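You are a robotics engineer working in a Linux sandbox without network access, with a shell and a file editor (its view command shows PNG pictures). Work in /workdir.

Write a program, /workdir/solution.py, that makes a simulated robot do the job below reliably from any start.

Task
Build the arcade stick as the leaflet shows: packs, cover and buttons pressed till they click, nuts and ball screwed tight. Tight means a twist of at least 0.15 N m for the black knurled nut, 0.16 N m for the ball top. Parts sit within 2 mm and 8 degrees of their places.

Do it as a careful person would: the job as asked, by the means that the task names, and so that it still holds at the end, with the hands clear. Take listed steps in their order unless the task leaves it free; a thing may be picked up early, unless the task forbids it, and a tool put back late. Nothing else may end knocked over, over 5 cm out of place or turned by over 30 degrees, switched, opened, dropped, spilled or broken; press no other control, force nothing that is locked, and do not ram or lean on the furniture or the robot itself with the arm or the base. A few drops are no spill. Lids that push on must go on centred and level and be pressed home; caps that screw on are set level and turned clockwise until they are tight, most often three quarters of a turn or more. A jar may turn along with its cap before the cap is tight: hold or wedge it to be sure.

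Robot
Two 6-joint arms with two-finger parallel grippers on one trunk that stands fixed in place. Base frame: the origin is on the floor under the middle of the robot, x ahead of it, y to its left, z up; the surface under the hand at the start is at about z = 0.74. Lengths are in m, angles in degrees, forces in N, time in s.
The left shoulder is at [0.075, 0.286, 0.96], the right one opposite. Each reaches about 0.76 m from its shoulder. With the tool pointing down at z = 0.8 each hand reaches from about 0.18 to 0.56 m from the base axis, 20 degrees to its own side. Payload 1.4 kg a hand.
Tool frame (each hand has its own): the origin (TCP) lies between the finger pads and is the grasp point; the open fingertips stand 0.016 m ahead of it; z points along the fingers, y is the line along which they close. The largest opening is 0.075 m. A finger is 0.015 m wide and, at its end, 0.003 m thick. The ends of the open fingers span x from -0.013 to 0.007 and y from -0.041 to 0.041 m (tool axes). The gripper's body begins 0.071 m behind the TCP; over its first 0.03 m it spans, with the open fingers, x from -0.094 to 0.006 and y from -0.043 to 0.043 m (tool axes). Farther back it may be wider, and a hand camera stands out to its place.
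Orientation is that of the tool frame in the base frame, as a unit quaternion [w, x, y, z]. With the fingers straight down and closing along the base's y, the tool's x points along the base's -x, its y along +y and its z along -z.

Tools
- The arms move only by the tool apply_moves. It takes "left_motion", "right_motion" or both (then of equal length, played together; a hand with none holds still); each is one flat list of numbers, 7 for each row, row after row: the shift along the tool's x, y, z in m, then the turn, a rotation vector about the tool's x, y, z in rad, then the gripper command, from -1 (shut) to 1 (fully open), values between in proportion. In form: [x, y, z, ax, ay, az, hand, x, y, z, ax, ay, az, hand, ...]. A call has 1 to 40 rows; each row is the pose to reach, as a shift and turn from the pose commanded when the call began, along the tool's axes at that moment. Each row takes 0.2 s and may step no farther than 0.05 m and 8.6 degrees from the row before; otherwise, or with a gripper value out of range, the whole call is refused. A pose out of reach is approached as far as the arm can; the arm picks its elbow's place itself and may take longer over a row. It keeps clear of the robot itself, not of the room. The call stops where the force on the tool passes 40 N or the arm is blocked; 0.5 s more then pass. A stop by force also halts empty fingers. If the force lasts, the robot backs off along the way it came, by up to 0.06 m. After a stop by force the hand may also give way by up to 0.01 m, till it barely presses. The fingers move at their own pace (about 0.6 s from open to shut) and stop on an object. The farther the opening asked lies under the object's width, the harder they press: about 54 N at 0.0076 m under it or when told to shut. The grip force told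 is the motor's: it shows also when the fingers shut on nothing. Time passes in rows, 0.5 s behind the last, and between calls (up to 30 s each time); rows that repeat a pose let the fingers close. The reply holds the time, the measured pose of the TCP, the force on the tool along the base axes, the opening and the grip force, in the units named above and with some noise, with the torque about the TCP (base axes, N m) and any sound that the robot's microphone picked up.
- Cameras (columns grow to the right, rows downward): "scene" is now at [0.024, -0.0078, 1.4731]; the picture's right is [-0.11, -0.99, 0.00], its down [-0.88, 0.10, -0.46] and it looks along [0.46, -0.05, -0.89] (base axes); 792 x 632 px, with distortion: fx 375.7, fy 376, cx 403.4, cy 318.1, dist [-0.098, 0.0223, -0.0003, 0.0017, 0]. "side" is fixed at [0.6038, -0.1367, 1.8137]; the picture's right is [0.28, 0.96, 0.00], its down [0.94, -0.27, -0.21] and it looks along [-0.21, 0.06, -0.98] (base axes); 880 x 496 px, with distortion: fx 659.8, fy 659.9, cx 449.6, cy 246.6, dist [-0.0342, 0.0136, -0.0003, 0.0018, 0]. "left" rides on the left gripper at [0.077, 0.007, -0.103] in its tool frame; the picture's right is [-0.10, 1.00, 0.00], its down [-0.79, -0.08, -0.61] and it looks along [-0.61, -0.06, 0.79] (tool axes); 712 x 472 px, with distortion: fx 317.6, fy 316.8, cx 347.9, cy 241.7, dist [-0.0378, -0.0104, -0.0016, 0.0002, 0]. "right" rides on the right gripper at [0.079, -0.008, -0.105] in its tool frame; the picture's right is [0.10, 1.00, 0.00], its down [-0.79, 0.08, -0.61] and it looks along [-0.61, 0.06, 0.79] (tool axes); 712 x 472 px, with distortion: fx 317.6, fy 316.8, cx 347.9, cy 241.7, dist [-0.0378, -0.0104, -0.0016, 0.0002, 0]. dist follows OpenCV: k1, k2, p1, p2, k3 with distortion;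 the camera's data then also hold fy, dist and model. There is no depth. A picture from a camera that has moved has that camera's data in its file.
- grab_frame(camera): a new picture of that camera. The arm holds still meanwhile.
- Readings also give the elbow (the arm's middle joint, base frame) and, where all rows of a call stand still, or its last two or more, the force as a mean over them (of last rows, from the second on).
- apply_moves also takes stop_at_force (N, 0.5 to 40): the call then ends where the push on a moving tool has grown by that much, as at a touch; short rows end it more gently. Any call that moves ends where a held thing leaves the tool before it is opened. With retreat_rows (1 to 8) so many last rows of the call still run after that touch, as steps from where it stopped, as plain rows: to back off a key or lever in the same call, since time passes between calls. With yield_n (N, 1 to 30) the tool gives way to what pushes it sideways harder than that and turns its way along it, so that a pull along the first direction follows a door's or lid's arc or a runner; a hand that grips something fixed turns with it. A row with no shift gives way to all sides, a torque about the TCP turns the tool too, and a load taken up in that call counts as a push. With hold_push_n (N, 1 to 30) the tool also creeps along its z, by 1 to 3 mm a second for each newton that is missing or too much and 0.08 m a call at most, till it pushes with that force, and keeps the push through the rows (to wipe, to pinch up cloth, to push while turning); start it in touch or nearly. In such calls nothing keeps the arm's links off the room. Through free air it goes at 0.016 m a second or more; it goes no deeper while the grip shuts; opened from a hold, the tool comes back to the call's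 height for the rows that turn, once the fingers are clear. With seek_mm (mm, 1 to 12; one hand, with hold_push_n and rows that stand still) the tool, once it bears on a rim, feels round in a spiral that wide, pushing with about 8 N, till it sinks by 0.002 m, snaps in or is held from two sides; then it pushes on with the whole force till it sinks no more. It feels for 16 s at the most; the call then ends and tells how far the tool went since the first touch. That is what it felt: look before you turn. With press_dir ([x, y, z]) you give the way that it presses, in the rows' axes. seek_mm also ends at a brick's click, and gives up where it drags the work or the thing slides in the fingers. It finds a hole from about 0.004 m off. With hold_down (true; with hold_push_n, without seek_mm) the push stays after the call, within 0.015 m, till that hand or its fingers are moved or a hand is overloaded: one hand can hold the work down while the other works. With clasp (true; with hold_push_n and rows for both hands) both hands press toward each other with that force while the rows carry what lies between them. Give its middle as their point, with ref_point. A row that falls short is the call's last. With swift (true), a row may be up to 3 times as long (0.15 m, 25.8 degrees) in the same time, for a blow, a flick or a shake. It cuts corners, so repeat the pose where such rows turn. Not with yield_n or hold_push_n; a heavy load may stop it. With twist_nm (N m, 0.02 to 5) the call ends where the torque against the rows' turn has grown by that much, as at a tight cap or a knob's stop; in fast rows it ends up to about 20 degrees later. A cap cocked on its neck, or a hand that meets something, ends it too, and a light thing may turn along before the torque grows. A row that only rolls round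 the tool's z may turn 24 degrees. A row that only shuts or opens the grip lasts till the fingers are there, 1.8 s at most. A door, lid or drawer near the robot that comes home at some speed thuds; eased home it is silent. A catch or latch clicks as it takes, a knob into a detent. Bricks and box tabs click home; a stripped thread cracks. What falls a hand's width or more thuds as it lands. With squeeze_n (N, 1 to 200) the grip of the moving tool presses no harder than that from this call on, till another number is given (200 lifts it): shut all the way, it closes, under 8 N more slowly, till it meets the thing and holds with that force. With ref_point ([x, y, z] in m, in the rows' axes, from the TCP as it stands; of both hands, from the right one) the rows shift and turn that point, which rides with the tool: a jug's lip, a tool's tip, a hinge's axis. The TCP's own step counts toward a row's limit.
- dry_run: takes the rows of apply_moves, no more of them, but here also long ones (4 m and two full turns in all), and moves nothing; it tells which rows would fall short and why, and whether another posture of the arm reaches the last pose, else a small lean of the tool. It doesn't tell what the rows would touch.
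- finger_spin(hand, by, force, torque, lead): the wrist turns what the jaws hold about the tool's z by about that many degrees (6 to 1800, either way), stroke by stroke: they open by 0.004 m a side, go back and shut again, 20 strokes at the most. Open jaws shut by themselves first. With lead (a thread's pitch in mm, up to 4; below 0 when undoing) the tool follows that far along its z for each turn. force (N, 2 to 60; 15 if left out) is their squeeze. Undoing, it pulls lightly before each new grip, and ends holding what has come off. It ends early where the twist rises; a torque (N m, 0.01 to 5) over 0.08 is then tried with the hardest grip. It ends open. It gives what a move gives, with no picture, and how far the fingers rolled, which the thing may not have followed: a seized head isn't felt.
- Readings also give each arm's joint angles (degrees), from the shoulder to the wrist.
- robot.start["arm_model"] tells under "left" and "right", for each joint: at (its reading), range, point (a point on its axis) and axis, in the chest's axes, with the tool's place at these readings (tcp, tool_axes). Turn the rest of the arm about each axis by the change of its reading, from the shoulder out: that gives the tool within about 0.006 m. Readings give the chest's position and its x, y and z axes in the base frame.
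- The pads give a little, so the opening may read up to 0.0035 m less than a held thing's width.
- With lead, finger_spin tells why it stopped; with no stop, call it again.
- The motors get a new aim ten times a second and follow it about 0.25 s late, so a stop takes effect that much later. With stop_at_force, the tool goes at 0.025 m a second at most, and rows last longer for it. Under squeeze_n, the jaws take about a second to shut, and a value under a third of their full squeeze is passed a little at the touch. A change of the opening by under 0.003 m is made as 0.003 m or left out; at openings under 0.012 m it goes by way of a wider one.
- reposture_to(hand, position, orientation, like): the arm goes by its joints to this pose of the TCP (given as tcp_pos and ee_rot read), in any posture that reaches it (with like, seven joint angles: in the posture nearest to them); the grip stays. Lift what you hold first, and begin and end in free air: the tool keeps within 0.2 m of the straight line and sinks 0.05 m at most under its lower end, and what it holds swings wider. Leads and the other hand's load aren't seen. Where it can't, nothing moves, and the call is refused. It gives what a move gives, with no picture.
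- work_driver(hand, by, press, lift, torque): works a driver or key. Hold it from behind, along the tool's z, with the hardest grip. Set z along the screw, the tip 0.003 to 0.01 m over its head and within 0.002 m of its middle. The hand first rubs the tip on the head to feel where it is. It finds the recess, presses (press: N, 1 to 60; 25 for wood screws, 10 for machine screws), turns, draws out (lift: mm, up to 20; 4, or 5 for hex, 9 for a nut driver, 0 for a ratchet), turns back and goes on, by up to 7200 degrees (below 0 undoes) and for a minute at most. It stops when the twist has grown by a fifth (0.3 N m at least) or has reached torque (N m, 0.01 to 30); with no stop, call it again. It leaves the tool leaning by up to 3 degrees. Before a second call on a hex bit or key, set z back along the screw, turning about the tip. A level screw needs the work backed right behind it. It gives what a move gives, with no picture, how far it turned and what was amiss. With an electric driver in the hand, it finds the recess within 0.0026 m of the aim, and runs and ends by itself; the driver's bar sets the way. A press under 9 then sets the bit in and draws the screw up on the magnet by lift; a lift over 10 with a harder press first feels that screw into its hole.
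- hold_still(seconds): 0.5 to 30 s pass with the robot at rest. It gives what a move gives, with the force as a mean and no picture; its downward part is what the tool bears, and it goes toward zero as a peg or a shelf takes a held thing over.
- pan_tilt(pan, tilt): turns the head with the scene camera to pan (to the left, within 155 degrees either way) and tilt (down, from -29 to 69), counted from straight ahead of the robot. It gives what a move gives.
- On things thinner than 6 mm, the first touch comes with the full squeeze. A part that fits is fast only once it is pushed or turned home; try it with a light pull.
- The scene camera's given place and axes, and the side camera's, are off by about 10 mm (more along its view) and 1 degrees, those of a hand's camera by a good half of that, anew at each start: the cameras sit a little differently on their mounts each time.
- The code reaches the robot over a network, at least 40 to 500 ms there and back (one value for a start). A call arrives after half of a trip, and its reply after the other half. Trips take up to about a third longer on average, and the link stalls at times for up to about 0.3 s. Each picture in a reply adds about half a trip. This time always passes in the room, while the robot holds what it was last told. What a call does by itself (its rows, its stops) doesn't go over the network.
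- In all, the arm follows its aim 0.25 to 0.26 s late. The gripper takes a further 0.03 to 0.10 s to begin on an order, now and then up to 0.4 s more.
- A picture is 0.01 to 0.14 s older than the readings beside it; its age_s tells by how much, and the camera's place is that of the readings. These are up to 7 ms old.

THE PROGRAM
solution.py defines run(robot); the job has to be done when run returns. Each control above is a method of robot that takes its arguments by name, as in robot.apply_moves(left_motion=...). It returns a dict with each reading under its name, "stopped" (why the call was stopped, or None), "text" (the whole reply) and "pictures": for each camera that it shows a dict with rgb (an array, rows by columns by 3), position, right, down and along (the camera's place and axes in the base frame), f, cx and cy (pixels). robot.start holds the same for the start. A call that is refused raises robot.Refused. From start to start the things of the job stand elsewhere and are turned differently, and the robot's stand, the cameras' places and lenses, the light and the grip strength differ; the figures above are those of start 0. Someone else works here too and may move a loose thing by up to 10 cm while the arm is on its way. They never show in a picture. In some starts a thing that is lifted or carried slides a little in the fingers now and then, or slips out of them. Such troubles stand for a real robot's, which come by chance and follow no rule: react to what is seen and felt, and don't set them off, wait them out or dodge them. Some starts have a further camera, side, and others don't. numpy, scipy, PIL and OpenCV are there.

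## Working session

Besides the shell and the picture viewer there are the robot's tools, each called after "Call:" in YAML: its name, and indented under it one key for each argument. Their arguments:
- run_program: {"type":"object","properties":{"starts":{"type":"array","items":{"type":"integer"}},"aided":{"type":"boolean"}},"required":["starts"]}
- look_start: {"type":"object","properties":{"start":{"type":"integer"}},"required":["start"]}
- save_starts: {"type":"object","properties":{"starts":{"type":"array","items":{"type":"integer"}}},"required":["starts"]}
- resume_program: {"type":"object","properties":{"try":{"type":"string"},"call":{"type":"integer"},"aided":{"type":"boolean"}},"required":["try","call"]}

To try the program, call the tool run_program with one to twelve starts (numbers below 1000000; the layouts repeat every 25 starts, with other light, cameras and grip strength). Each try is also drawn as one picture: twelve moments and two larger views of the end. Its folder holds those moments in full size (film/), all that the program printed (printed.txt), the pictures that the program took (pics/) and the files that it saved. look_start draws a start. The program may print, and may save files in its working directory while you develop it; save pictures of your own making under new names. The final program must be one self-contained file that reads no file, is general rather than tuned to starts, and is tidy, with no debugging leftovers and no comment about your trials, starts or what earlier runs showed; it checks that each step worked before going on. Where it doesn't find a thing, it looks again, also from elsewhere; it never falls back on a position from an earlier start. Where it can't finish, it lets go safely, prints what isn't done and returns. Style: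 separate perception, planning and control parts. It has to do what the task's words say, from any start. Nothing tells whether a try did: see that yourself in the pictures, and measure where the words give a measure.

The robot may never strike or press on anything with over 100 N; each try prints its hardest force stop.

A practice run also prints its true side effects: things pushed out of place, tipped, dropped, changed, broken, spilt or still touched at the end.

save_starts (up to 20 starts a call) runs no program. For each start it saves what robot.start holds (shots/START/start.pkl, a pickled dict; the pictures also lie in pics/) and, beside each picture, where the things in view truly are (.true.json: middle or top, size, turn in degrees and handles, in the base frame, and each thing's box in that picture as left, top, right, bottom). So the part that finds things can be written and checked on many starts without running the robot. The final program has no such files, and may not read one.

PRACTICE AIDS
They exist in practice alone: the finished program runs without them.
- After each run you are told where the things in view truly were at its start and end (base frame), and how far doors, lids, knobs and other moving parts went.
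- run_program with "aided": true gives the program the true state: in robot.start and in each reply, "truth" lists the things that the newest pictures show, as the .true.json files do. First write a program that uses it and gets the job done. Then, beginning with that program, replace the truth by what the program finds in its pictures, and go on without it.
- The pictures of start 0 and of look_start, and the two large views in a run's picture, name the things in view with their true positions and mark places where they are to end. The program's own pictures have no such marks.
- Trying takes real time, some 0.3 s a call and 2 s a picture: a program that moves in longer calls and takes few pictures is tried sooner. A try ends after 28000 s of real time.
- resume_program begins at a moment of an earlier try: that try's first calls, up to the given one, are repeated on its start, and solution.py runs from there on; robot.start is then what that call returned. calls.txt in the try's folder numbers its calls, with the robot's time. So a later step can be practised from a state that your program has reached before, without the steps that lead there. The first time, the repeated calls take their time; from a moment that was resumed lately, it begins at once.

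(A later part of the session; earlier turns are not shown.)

```bash
cd /workdir && cat src/k_job.py dev/devhead.py dev/e7.py dev/lib.py dev/fake.py dev/build.py
```

```text
# ======================================================================================================================
# The job
# ======================================================================================================================

class Builder:
    def __init__(self, robot):
        self.robot, self.world = robot, World()
        self.hands = {name: Hand(robot, name, self.world) for name in SIDES}
        self.planners = {name: hand.planner for name, hand in self.hands.items()}

    def use(self, name):
        """One hand works while the other keeps out of its way."""
        for other in self.hands.values():
            if other.name != name:
                other.park()
        return self.hands.get(name)

    def scene_picture(self):
        self.use(None)
        self.robot.pan_tilt(pan=0, tilt=58)
        return Picture(self.robot.grab_frame(camera="scene")["pictures"]["scene"])

    def find_case(self):
        picture = self.scene_picture()
        guess = search_case(picture, picture.free, shift(0.475, 0, CASE_TOP), 0.2, range(-6, 7, 3))
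        fit = fit_pose(CASE_FACE, [(picture, picture.free)], guess, belief(15, 1), reaches=(3, 2, 2))
        yaw = np.arctan2(fit.frame[1, 0], fit.frame[0, 0]) / DEG
        self.world.set_case(shift(*place_of(fit.frame)[:2], CASE_TOP) @ turn(Z, yaw))

    def calibrate(self, name):
        hand = self.use(name)
        for posture in hand.planner.practice_views(hand.arm.joints, 6):
            hand.go_by_joints(posture)
            hand.look()

    # Finding and taking a part ---------------------------------------------------------------------------------------

    def observe(self, hand, part, reach):
        picture = hand.look()
        view = picture, picture.without(self.world.hulls(but=part, loose=False))
        _, frame = best_shift(part.kind.shape, *view, part.frame, reach / picture.pixel_size(place_of(part.frame)))
        frame = pose(frame[:3, :3], picture.on_level(picture.project(place_of(frame)), part.frame[2, 3])[0])
        part.views = part.views[-1:] + [view]
        fit = refine_resting(self.world, part.kind, frame, part.views)
        say("observe", part.kind.name, "support %.2f" % fit.support, fit.count, offset_of(fit.frame, part.frame) / PU)  # dev
        note("fit", picture=picture, number=picture.number, kind=part.kind.name, frame=fit.frame, support=fit.support)  # dev
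        part.frame, part.support = fit.frame, fit.support

    def inspect(self, hand, part):
        tool = hand.planner.viewpoint(place_of(part.frame), hand.arm.joints, but=part)
        hand.go(tool, FULL_OPENING)
        self.observe(hand, part, 12 * MM)

    def take(self, part, route):
        grasp = route.grasp()
        if grasp is None:
            raise Mishap(f"no hand can take the {part.kind.name}")
        hand = self.use(grasp.hand)
        if not part.views:
            self.inspect(hand, part)
            grasp = route.grasp(favoured=grasp)
            hand = self.use(grasp.hand)
        hand.go(moved(grasp.tool, HOVER * Z), grasp.width + 2 * FINGER_GAP)
        before = part.frame
        self.observe(hand, part, 4 * MM)
        goal = part.frame @ inverse(before) @ grasp.tool
        if part.kind.is_round:
            goal = moved(grasp.tool, place_of(part.frame) - place_of(before))
        for _ in range(3):
            hand.glide(goal, 7 * MM, settle=True)
            miss = offset_of(hand.tool, goal)
            say("at grasp", miss / PU)  # dev
            if abs(miss[2]) < 2 * MM and norm(miss[:2]) < 2.5 * MM:
                break
        in_hand = inverse(goal) @ part.frame
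        in_hand = moved(in_hand, (carry(inverse(hand.tool), place_of(part.frame)) - place_of(in_hand)) * [1, 0, 1])
        hand.grip(0, 200)
        say("gripped", hand.arm.opening, hand.arm.reply[hand.name + "_grasp_force"], grasp.width)  # dev
        if abs(hand.arm.opening - grasp.width) > 4 * MM:
            hand.grip(grasp.width + 2 * FINGER_GAP)
            hand.rise(HOVER)
            raise Mishap(f"the fingers missed the {part.kind.name}")
        hand.part, hand.in_hand, hand.width = part, in_hand, grasp.width
        part.state, part.views = "held", []
        hand.rise(HOVER)
        self.check_held(hand, 2.0)
        return hand

    def check_held(self, hand, play):
        picture = hand.look()
        fit = fit_held(picture, hand.part.kind, picture.tool, hand.in_hand, play)
        say("held", hand.part.kind.name, "support %.2f" % fit.support, fit.count, offset_of(fit.frame, hand.in_hand) / PU)  # dev
        note("fit", picture=picture, number=picture.number, kind=hand.part.kind.name, frame=picture.tool @ fit.frame, support=fit.support)  # dev
        hand.in_hand = fit.frame

    def let_go(self, hand, state, opening=2.5 * MM):
        part, hand.part = hand.part, None
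        part.frame, part.state = hand.tool @ hand.in_hand, state
        hand.grip(hand.width + 2 * opening)

    def set_down(self, hand, tool):
        part = hand.part
        hand.go(moved(tool, 0.02 * Z))
        hand.glide(moved(tool, -3 * MM * Z), 3 * MM)
        self.let_go(hand, "loose")
        part.frame = self.world.resting(part.kind, levelled(part.kind, part.frame), place_of(part.frame))
        hand.rise(HOVER)

    def fetch(self, part, step):
        """Brings the part into a hand that can put it in its place; gives that hand and its pose there."""
        for _ in range(5):
            route = Route(self.world, self.planners, part, step)
            hand = self.take(part, route)
            tool, at_seat = route.destination(hand.name, inverse(hand.in_hand), hand.width)
            if at_seat:
                return hand, tool
            if tool is None:
                raise Mishap("nowhere to go")
            self.set_down(hand, tool)
        raise Mishap(f"the {part.kind.name} could not be turned the right way")

    # Mounting a part --------------------------------------------------------------------------------------------------

    def press(self, part, point):
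        """Presses straight down on a point with the shut fingers, harder and harder, till the part clicks."""
        tools = tool_pose(point, *grid(np.arange(0, 360, 15), np.arange(-30, 46, 7.5)).T) @ shift(0, 0, -FINGERTIP)
        costs = {name: hand.planner.pose_costs(moved(tools, 5 * MM * Z), 0, self.world.obstacles(name, part), 0.02)
                 + np.nan_to_num(abs(hand.calibration.joints(tools, False) - hand.arm.joints).max(1)) / 60
                 for name, hand in self.hands.items()}
        hand = self.use(min(costs, key=lambda name: costs[name].min()))
        tool = tools[costs[hand.name].argmin()]
        hand.go(moved(tool, 0.012 * Z), 0, settle=True)
        hand.glide(moved(tool, -8 * MM * Z), 4 * MM)
        touch = hand.arm.joints
        for force in (7, 12, 17, 22, 27, 31):
            aim = hand.arm.bearing(touch, -force * Z)
            through = hand.arm.play([(hand.arm.aim + aim) / 2, aim])
            say("press", force, offset_of(hand.tool, tool) / PU, hand.arm.reply[hand.name + "_wrist_force"])  # dev
            if hand.arm.clicked() or not through:
                break
        hand.arm.play(np.linspace(hand.arm.aim, touch, 4)[1:])
        say("released", offset_of(hand.tool, tool) / PU)  # dev
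        hand.rise(HOVER)
        hand.look()  # dev


import os,pickle,time,re,traceback,sys
np.set_printoptions(precision=2,suppress=True,linewidth=190)
NOW=[0]; LOG=[]; ROBOT=[None]; NCALL=[0]
def note(tag,**kw):
    if 'picture' in kw:
        p=kw.pop('picture'); kw.update(camera=p.camera,told=p.told,tool=getattr(p,'tool',None)); p.number=NCALL[0]
    LOG.append(dict(tag=tag,call=NCALL[0],cpu=time.process_time(),**kw))
    if tag=='say': 
        with open('say.txt','a') as f: f.write('%d %.0fs %s\n'%(NCALL[0],NOW[0],kw['text']))
def say(*a): note('say',text=' '.join(str(x) for x in a))
def dump(): pickle.dump(LOG,open('log.pkl','wb'))
class Counted:
    def __init__(s,r): s.r=r; s.start=r.start; s.Refused=r.Refused
    def __getattr__(s,n):
        def f(**kw):
            NCALL[0]+=1; r=getattr(s.r,n)(**kw); NOW[0]=r.get('t',NOW[0])
            if 'truth' in r: LOG.append(dict(tag='truth',call=NCALL[0],truth=r['truth']))
            extra=[l for l in r.get('text','').split('\n') if not re.match(r'(t:|stops so far|left_|right_|chest|head |(left|right) joints allow)',l)]
            if n!='grab_frame' and (extra or r.get('stopped')): say('   >>',n,r.get('stopped'),' | '.join(e for e in extra if not r.get('stopped') or r['stopped'] not in e)[:400])
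            return r
        return f
PU=np.array([MM]*3+[DEG]*3)

START=int(re.search(r'start(\d+)',os.getcwd()).group(1)) if 'start' in os.getcwd() else 0
NAMES={'lever':LEVER,'sleeve':SLEEVE,'washer':WASHER,'battery':BATTERY,'encoder':ENCODER,'cover':COVER,'nut':NUT,'ball':BALL,**{c+' button':k for c,k in BUTTONS.items()}}
def kind_of(n): return [k for s,k in NAMES.items() if s in n][0]
def seed(W,s):
    T=pickle.load(open('/workdir/dev/truth.pkl','rb'))[s]; w=[t for t in T if 'washer' in t['name']][0]['centre']; M=W.case@inverse(shift(w[0]+.066,w[1]-.255,CASE_TOP))
    for t in T:
        k=kind_of(t['name']); fr=turn(Z,t['yaw']+{BATTERY:180,ENCODER:180,LEVER:90}.get(k,0)); c=carry(M,np.array(t['centre']))
        if 3<t['tilt']<60 and k is not BALL:
            l=W.on_bench(c); d=np.r_[l[:2]-MAT_AREA[0],MAT_AREA[1]-l[:2]]; fr=turn(np.cross(Z,np.array([-X,-Y,X,Y])[d.argmin()]),t['tilt'])@fr
        W.parts.append(Part(k,pose((M@fr)[:3,:3],c),'loose' if t['tilt']<30 else 'odd'))
def run(robot):
    robot=Counted(robot)
    try: main(robot)
    except Exception: traceback.print_exc(); say(traceback.format_exc())
    dump()
RNG=np.random.default_rng(START)
def force(h): return h.arm.reply[h.name+'_wrist_force']
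def tool_for(h,frame): return frame@inverse(h.in_hand)
def m_swing(h,entry,depth):
    lined=h.joints_at(tool_for(h,entry)); hover=h.swung(lined,place_of(h.in_hand),entry[2,3]+3.5*MM)
    h.follow([hover]+settling(hover)); say('  hover',h.miss(h.arm.joints,h.in_hand,entry)/PU)
    low=h.swung(h.arm.joints,place_of(h.in_hand),entry[2,3]-depth)[1]+FRICTION[1]
    h.follow([np.r_[h.arm.aim[0],a,h.arm.aim[2:]] for a in np.linspace(h.arm.joints[1]+.5,low,5)])
def down_path(h,entry,top,depth,n): return h.joints_at(tool_for(h,moved(entry,np.linspace(top,-depth,n)[:,None]*Z)))
def m_shake(h,entry,depth,amp=1.6,n=16):
    q=down_path(h,entry,4*MM,depth,n); h.follow([q[0],*shaken(np.vstack([q[:1]]*4+[q]),amp,amp),q[-1]+FRICTION*np.sign(q[-1]-q[0])*.5])
def m_circle(h,entry,depth,amp=1.6,n=20):
    q=down_path(h,entry,3*MM,depth,n); q=np.vstack([q[:1]]*4+[q]); k=np.arange(len(q))[:,None]
    sw=np.cos(k*np.array([2*np.pi/3,np.pi,np.pi,np.pi,2*np.pi/3,np.pi]))*np.array([1,-1,1,1,-1,1])*amp*FRICTION
    h.follow([q[0],*(q-SAG+sw),q[-1]+FRICTION*np.sign(q[-1]-q[0])*.5])
def m_seek(h,entry,depth):
    h.glide(tool_for(h,moved(entry,3*MM*Z)),settle=True); h.glide(tool_for(h,moved(entry,-1*MM*Z)))
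    d=swing(inverse(h.tool),-Z)
    h.arm.play([h.arm.aim]*3,hold_push_n=8,seek_mm=4,press_dir=d.tolist()); h.arm.aim_known=False; say('  seek',[l for l in h.arm.reply['text'].split('\n') if 'ft_torque' in l and h.name in l],force(h))
def m_tilt(h,entry,depth,kind,sides=None):
    sx,sy=RNG.choice([-1,1],2) if sides is None else sides; half=np.abs(kind.shape.corners).max(0); corner=np.array([sx*half[0],sy*half[1],kind.shape.corners[:,2].min()])
    def at(tilt,off,z): return moved(entry@about(corner,turn(Y,sx*tilt*half[1]/half[0])@turn(X,-sy*tilt)),swing(entry,np.array([-sx,-sy,0.])*off)+z*Z)
    push=swing(entry,np.array([sx,sy,0.]))
    h.glide(tool_for(h,at(9,2.5*MM,4*MM)),settle=True)
    q=h.joints_at(tool_for(h,np.array([at(9,2.5*MM,z*MM) for z in (1,-2,-4.5)]+[at(9,0,-4*MM),at(9,0,-4*MM),at(9,0,-4*MM),at(7,0,-4.5*MM),at(4,0,-5*MM),at(2,0,-5.5*MM),at(0,0,-6*MM),at(0,0,-6*MM)])))
    q=h.arm.lead(q); lat=[0,0,0,1.5,3,3.5,3.5,3,2.5,1.5,0]; dn=[0,0,0,.5,1,1,2,3,4,4,2]
    h.follow([h.arm.bearing(a,push*l-Z*d) for a,l,d in zip(q,lat,dn)])
def pull_out(h,entry):
    if not h.arm.aim_known:
        a=h.arm; a.play([a.aim]); say('  after seek',offset_of(h.tool@h.in_hand,entry)/PU,force(h)); a.play([h.planner.raised(a.aim,z) for z in (.02,.04,.06,.075)]); a.find_aim(a.joints); h.go(tool_for(h,moved(entry,.015*Z)))
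    else: h.glide(tool_for(h,moved(entry,.013*Z)),6*MM)
def trials(b,h,st,seat,methods,n,depth=6*MM):
    entry=moved(seat,st.entry*Z)
    for k in range(n):
        name=methods[k%len(methods)]; t0=NOW[0]
        {'swing':lambda:m_swing(h,entry,depth),'shake':lambda:m_shake(h,entry,depth),'shake2':lambda:m_shake(h,entry,depth,2.3),'circle':lambda:m_circle(h,entry,depth),'circle2':lambda:m_circle(h,entry,depth,2.3),
         'seek':lambda:m_seek(h,entry,depth),'tilt':lambda:m_tilt(h,entry,depth,st.kind)}[name]()
        e=offset_of(h.tool@h.in_hand,entry)/PU; t=NOW[0]-t0; f=force(h); h.look(); tr=[x for x in LOG[-3:] if x['tag']=='truth'][-1]['truth']
        tr=min([x for x in tr if kind_of(x['name']) is st.kind] or [dict(centre=[0,0,0],tilt=-1)],key=lambda x:-x['centre'][2])
        say('TRIAL',st.kind.name.split()[-1],name,'%.1fs'%t,'read',e[:3],'cam',offset_of(h.tool@h.in_hand,entry)[:3]/MM,'true z %.0f tilt %d'%((tr['centre'][2]-entry[2,3])/MM,tr['tilt']),f)
        if k>=n-4 and (tr['centre'][2]-entry[2,3])<-3*MM and h.arm.aim_known or k==n-1: return
        pull_out(h,entry); b.check_held(h,1.5)
def bring(b,st):
    ps=[p for p in b.world.parts if p.kind is st.kind and p.state=='loose']; p=min(ps,key=lambda p:-p.frame[1,3]); say('=====',st.kind.name)
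    h,tool=b.fetch(p,st); seat=moved(tool@h.in_hand,-st.let_go*Z); h.go(tool_for(h,moved(seat,(st.entry+.016)*Z))); b.check_held(h,1); return h,p,seat
def finish(b,h,p,st,seat):
    if not h.arm.aim_known: h.arm.play([h.planner.raised(h.arm.aim,.02)])
    else: h.glide(tool_for(h,moved(seat,(st.let_go-2*MM)*Z)))
    say('lowered',offset_of(h.tool@h.in_hand,seat)/PU)
    b.let_go(h,'mounted'); p.frame=seat; h.rise(HOVER+st.entry/2); h.look(); tell(st)
    if st.finish=='press': b.press(p,place_of(seat)+(st.kind.shape.corners[:,2].max()+1.5*MM)*Z); tell(st)
def tell(st):
    tr=[x for x in LOG if x['tag']=='truth'][-1]['truth']; say('  truth',[(t['centre'],t['yaw'],t['tilt']) for t in tr if kind_of(t['name']) is st.kind and t['centre'][2]>.785])
def mount_lever(b):
    st=LEAFLET_STEPS[3]; h,p,seat=bring(b,st); h.glide(tool_for(h,moved(seat,.030*Z)),settle=True); h.glide(tool_for(h,moved(seat,.016*Z)))
    m_shake(h,moved(seat,.012*Z),7*MM); say('lever',offset_of(h.tool@h.in_hand,seat)/PU); finish(b,h,p,st,seat)
def screw(b,h,p,st,seat,squeeze,swift,tips):
    a=h.arm; axis=place_of(seat); entry=moved(seat,st.entry*Z)
    m_shake(h,entry,7*MM); say('on thread',offset_of(h.tool@h.in_hand,seat)/PU,force(h)); h.look(); tell(st)
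    def turned(tool,ang): return about(axis,turn(Z,ang))@tool
    def span(tool,sign):
        ang=sign*np.arange(5,230,5.); ok=np.isfinite(h.planner.reach_costs(turned(tool,ang)))&(room_for(turned(tool,ang),hand_spheres(h.width+.012),b.world.obstacles(h.name,p))[0]>-.002); return ang[np.argmin(np.r_[ok,False])-1]-5*sign if ok[0] else 0
    tool=tool_for(h,moved(seat,(st.entry-5*MM)*Z)); end=span(tool,-1); q=a.lead(h.joints_at(turned(tool,np.linspace(0,end,int(-end/8)+2)[1:])))
    h.follow([a.bearing(x,-3*Z) for x in q]); say('first stroke',end,offset_of(h.tool@h.in_hand,seat)/PU); total=-end
    yaw=np.arctan2(*axis_of(turned(tool,end),0)[1::-1])/DEG+180; tool=tool_pose(np.r_[axis[:2],CASE_TOP+tips+FINGERTIP],yaw)@shift(.001)
    back=span(tool,1); step=18 if swift else 8; ang=np.linspace(0,back,int(back/step)+2); Q=h.joints_at(turned(tool,ang)); Qb=h.joints_at(turned(tool,np.linspace(0,back,int(back/18)+2))); wide=h.width+.016; h.part=None
    def regrip(sq):
        a.play([a.aim],wide); a.play(a.lead(Qb),swift=True); e=offset_of(h.tool,turned(tool,back))/PU; a.play([a.aim],0,squeeze_n=sq); return e
    for k in range(22):
        t0=NOW[0]; e=regrip(squeeze); w=a.opening; ok=a.play(a.lead(Q[::-1][1:]),swift=swift,twist_nm=0.12)
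        done=back-np.interp(-a.joints[5]*np.sign(Q[0,5]-Q[-1,5]),-Q[:,5]*np.sign(Q[0,5]-Q[-1,5]),ang); total+=done
        say('stroke',k,'%.1fs'%(NOW[0]-t0),'turned %.0f total %.0f'%(done,total),'grip err',e[:3],w,'end',offset_of(h.tool,tool)[:3]/MM,a.reply[h.name+'_ft_torque'],force(h))
        if k%3==0 or not ok: h.look(); tell(st)
        if not ok:
            a.play([a.aim],wide); h.rise(.03); a.find_aim(a.joints); h.go(moved(tool,.03*Z),wide); h.glide(tool)
            STOPS.append(k)
            if len(STOPS)>1 and STOPS[-2]==k-1: break
    for sq,tq in ((squeeze,None),(200,.2),(200,.35),(200,.5),(200,None)):
        regrip(sq); j0=a.joints.copy(); rows=a.lead(h.joints_at(turned(tool,back-np.linspace(0,30,11)[1:])))
        ok=a.play([*rows,rows[-1],rows[-1]],**({'twist_nm':tq} if tq else {})); say('tighten',sq,tq,'dq',a.joints-j0,'lag',a.joints-rows[-1],a.reply[h.name+'_ft_torque'],force(h),a.reply[h.name+'_grasp_force']); h.look(); tell(st)
        a.play([a.aim],wide); Qb=Qb[-2:]
        if not ok: h.rise(.03); a.find_aim(a.joints); h.go(moved(turned(tool,back-20),.03*Z),wide); h.glide(turned(tool,back-20))
    h.rise(.04); h.look(); tell(st)
STOPS=[]
def main(robot):
    s=START%25; task=START//25; b=Builder(robot); b.find_case(); seed(b.world,s); del b.hands['right'],b.planners['right']; b.calibrate('left'); S=LEAFLET_STEPS
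    if task in (1,2,3,4,5,6):
        st=S[{1:0,2:1,3:1,4:0,5:2,6:2}[task]]; h,p,seat=bring(b,st)
        trials(b,h,st,seat,{1:['swing','shake','tilt'],2:['circle','shake2','tilt','circle2'],3:['seek','tilt','shake'],4:['circle2','seek','circle','shake2'],5:['shake','circle','swing'],6:['circle2','shake2','seek','shake']}[task],16,4*MM if st is S[2] else 6*MM); finish(b,h,p,st,seat)
    else:
        mount_lever(b)
        if task in (7,8): st=S[4+task-7]; h,p,seat=bring(b,st); screw(b,h,p,st,seat,{7:10,8:18}[task],True,.008)
        if task in (9,10): st=S[8]; h,p,seat=bring(b,st); screw(b,h,p,st,seat,{9:8,10:15}[task],True,.044)
        if task in (11,12):
            st=S[6]; h,p,seat=bring(b,st); m_shake(h,moved(seat,st.entry*Z),6*MM,n=10)
            if task==12: m_shake(h,moved(seat,.031*Z),5*MM); say('sleeve',offset_of(h.tool@h.in_hand,seat)/PU)
            b.let_go(h,'mounted'); p.frame=seat; h.rise(.03); h.look(); tell(st)
            st=S[7]; h,p,seat=bring(b,st); trials(b,h,st,seat,['shake','circle','swing','circle2'],12,5*MM); finish(b,h,p,st,seat)
import glob,pickle,time,sys,json
for f in sorted(glob.glob('/workdir/src/[a-h]_*.py')): exec(compile(open(f).read(),f,'exec'))
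np.set_printoptions(precision=2,suppress=True,linewidth=190)
def quaternion_pose(place,w): return pose(Rotation.from_quat(np.roll(w,-1)).as_matrix(),place)
def overlay(pic,items,centre=None,half=60,sc=4,free=None):
    c=pic.project(place_of(items[0][1]) if centre is None else centre); x0,y0=np.round(c).astype(int)-half
    im=(255*(pic.rgb/255.)**.7).astype(np.uint8)
    if free is not None: im=np.where(free[...,None]>0,im,im//2+np.uint8([0,0,60]))
    im=cv2.warpAffine(im[...,::-1].copy(),np.array([[sc,0,-x0*sc],[0,sc,-y0*sc]],float),(int(2*half*sc),)*2,flags=cv2.INTER_CUBIC)
    for sh,fr in items:
        e,_,px,ac=pic.edge_lines(sh,fr)
        for u,k in zip(px,e['sort']): cv2.circle(im,tuple(np.round((u-[x0,y0])*sc).astype(int).tolist()),1,(255,0,255) if k==MARK else (255,255,0),-1)
    return im
def montage(ims,cols,out='v/a.png',labels=None):
    h=max(i.shape[0] for i in ims); w=max(i.shape[1] for i in ims); M=np.zeros(((len(ims)+cols-1)//cols*h,cols*w,3),np.uint8)
    for k,im in enumerate(ims):
        if labels: im=cv2.putText(im.copy(),str(labels[k]),(3,14),0,0.45,(0,255,255),1)
        M[k//cols*h:k//cols*h+im.shape[0],k%cols*w:k%cols*w+im.shape[1]]=im
    cv2.imwrite(out,M)
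class Run:
    def __init__(s,d):
        s.d=d if '/' in d else glob.glob('/workdir/runs/'+d+'*')[0]; s.L=pickle.load(open(s.d+'/log.pkl','rb'))
        s.files=sorted(f for f in glob.glob(s.d+'/pics/*.png') if not f.split('/')[-1].startswith('000'))
        s.looks=[l for l in s.L if l['tag']=='look']; hf=[f for f in s.files if 'scene' not in f and 'side' not in f]
        for l,f in zip(s.looks,hf): l['file']=f
        s.by={l['call']:l for l in s.looks}; s.scenes=[f for f in s.files if 'scene' in f]
    def raw(s,f):
        j=json.load(open(f[:-4]+'.json')); j['rgb']=cv2.imread(f)[...,::-1]; return Picture(j)
    def pic(s,call):
        l=s.by[min(s.by,key=lambda c:abs(c-call))]; p=s.raw(l['file']); p.camera=l['camera']; p.tool=l['tool']; p.call=l['call']; p.hand=l['hand']
        p.free=p.without([carry(p.tool,x) for x in hand_hulls(l['opening'])],3); return p
    def fit(s,call): return [l for l in s.L if l['tag']=='fit' and l['call']==call][-1]
KINDS={k.name:k for k in (BATTERY,ENCODER,COVER,LEVER,NUT,SLEEVE,WASHER,BALL,*BUTTONS.values())}
# offline smoke test: perfect arm, blank pictures, no perception
import sys,os,pickle; start=int(sys.argv[1]); d=f'/tmp/fake_start{start}'; os.makedirs(d,exist_ok=True); src=open('/workdir/solution.py').read(); st=pickle.load(open(f'/workdir/shots/{start%25}/start.pkl','rb')); TR=pickle.load(open('/workdir/dev/truth.pkl','rb'))[start%25]
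os.chdir(d); open('say.txt','w').close(); exec(compile(src,'solution.py','exec'))
class Fake:
    class Refused(Exception): pass
    def __init__(s): s.start=st; s.t=0; s.q={h:np.delete(st[h+'_joint angles'],2) for h in SIDES}; s.w={h:.075 for h in SIDES}; s.width=0
    def reply(s):
        r=dict(t=s.t,stopped=None,text='t: 0',truth=TR)
        for h in SIDES:
            T=chain(h,s.q[h])[0]; r.update({h+'_joint angles':np.insert(s.q[h],2,0),h+'_tcp_pos':place_of(T),h+'_ee_rot':np.roll(Rotation.from_matrix(T[:3,:3]).as_quat(),1),h+'_gripper_width':s.w[h],h+'_grasp_force':0,h+'_wrist_force':[0,0,0],h+'_ft_torque':[0,0,0]})
        return r
    def apply_moves(s,left_motion=None,right_motion=None,**kw):
        for h,m in (('left',left_motion),('right',right_motion)):
            if m is None: continue
            m=np.reshape(m,(-1,7)); assert len(m)<=40 and np.isfinite(m).all(); T=np.concatenate([np.eye(4)[None],twist(m[:,:6])]); d,a=gap(T[:-1],T[1:]); k=3 if kw.get('swift') else 1; assert d.max()<=.05*k and a.max()<=8.6*k
            q=solve_joints(h,chain(h,s.q[h])[0]@T[1:]); assert np.isfinite(q).all() and (q>JOINT_LIMITS[:,0]).all() and (q<JOINT_LIMITS[:,1]).all(),q
            s.q[h]=q[-1]; w=(m[-1,6]+1)/2*.075; s.w[h]=w if w>0 else (s.w[h]-.01 if s.w[h]!=s.width else s.width); s.width=s.w[h] if w<=0 else -1; s.t+=.2*len(m)+.8
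        return s.reply()
    def reposture_to(s,hand,like,**kw): s.q[hand]=np.delete(like,2); return s.reply()
    def pan_tilt(s,**kw): return s.reply()
    def grab_frame(s,camera): p=dict(st['pictures'][camera]); p['rgb']=p['rgb']*0+100; return dict(pictures={camera:p},truth=TR)
w=[t for t in TR if 'washer' in t['name']][0]['centre']
Builder.find_case=lambda s:(s.use(None),s.world.set_case(shift(w[0]+.066,w[1]-.255,CASE_TOP)))
best_shift=lambda shape,p,free,frame,*a:(0,frame); search_case=lambda p,f,g,*a:g
run(Fake()); os.system('tail -n %s say.txt | cut -c1-200'%(sys.argv[2] if len(sys.argv)>2 else 3))
import glob,sys
# usage: build.py [final | extra files...]
src=''.join(open(f).read() for f in sorted(glob.glob('/workdir/src/[a-z]_*.py')))
if sys.argv[1:]==['final']:
    src=''.join(l for l in src.splitlines(True) if not l.rstrip().endswith('# dev'))
else:
    src+='\n'+open('/workdir/dev/devhead.py').read()+''.join('\n'+open(f).read() for f in sys.argv[1:])
open('/workdir/solution.py','w').write(src.rstrip()+'\n'); compile(src,'solution.py','exec'); print(len(src.splitlines()),'lines')
```

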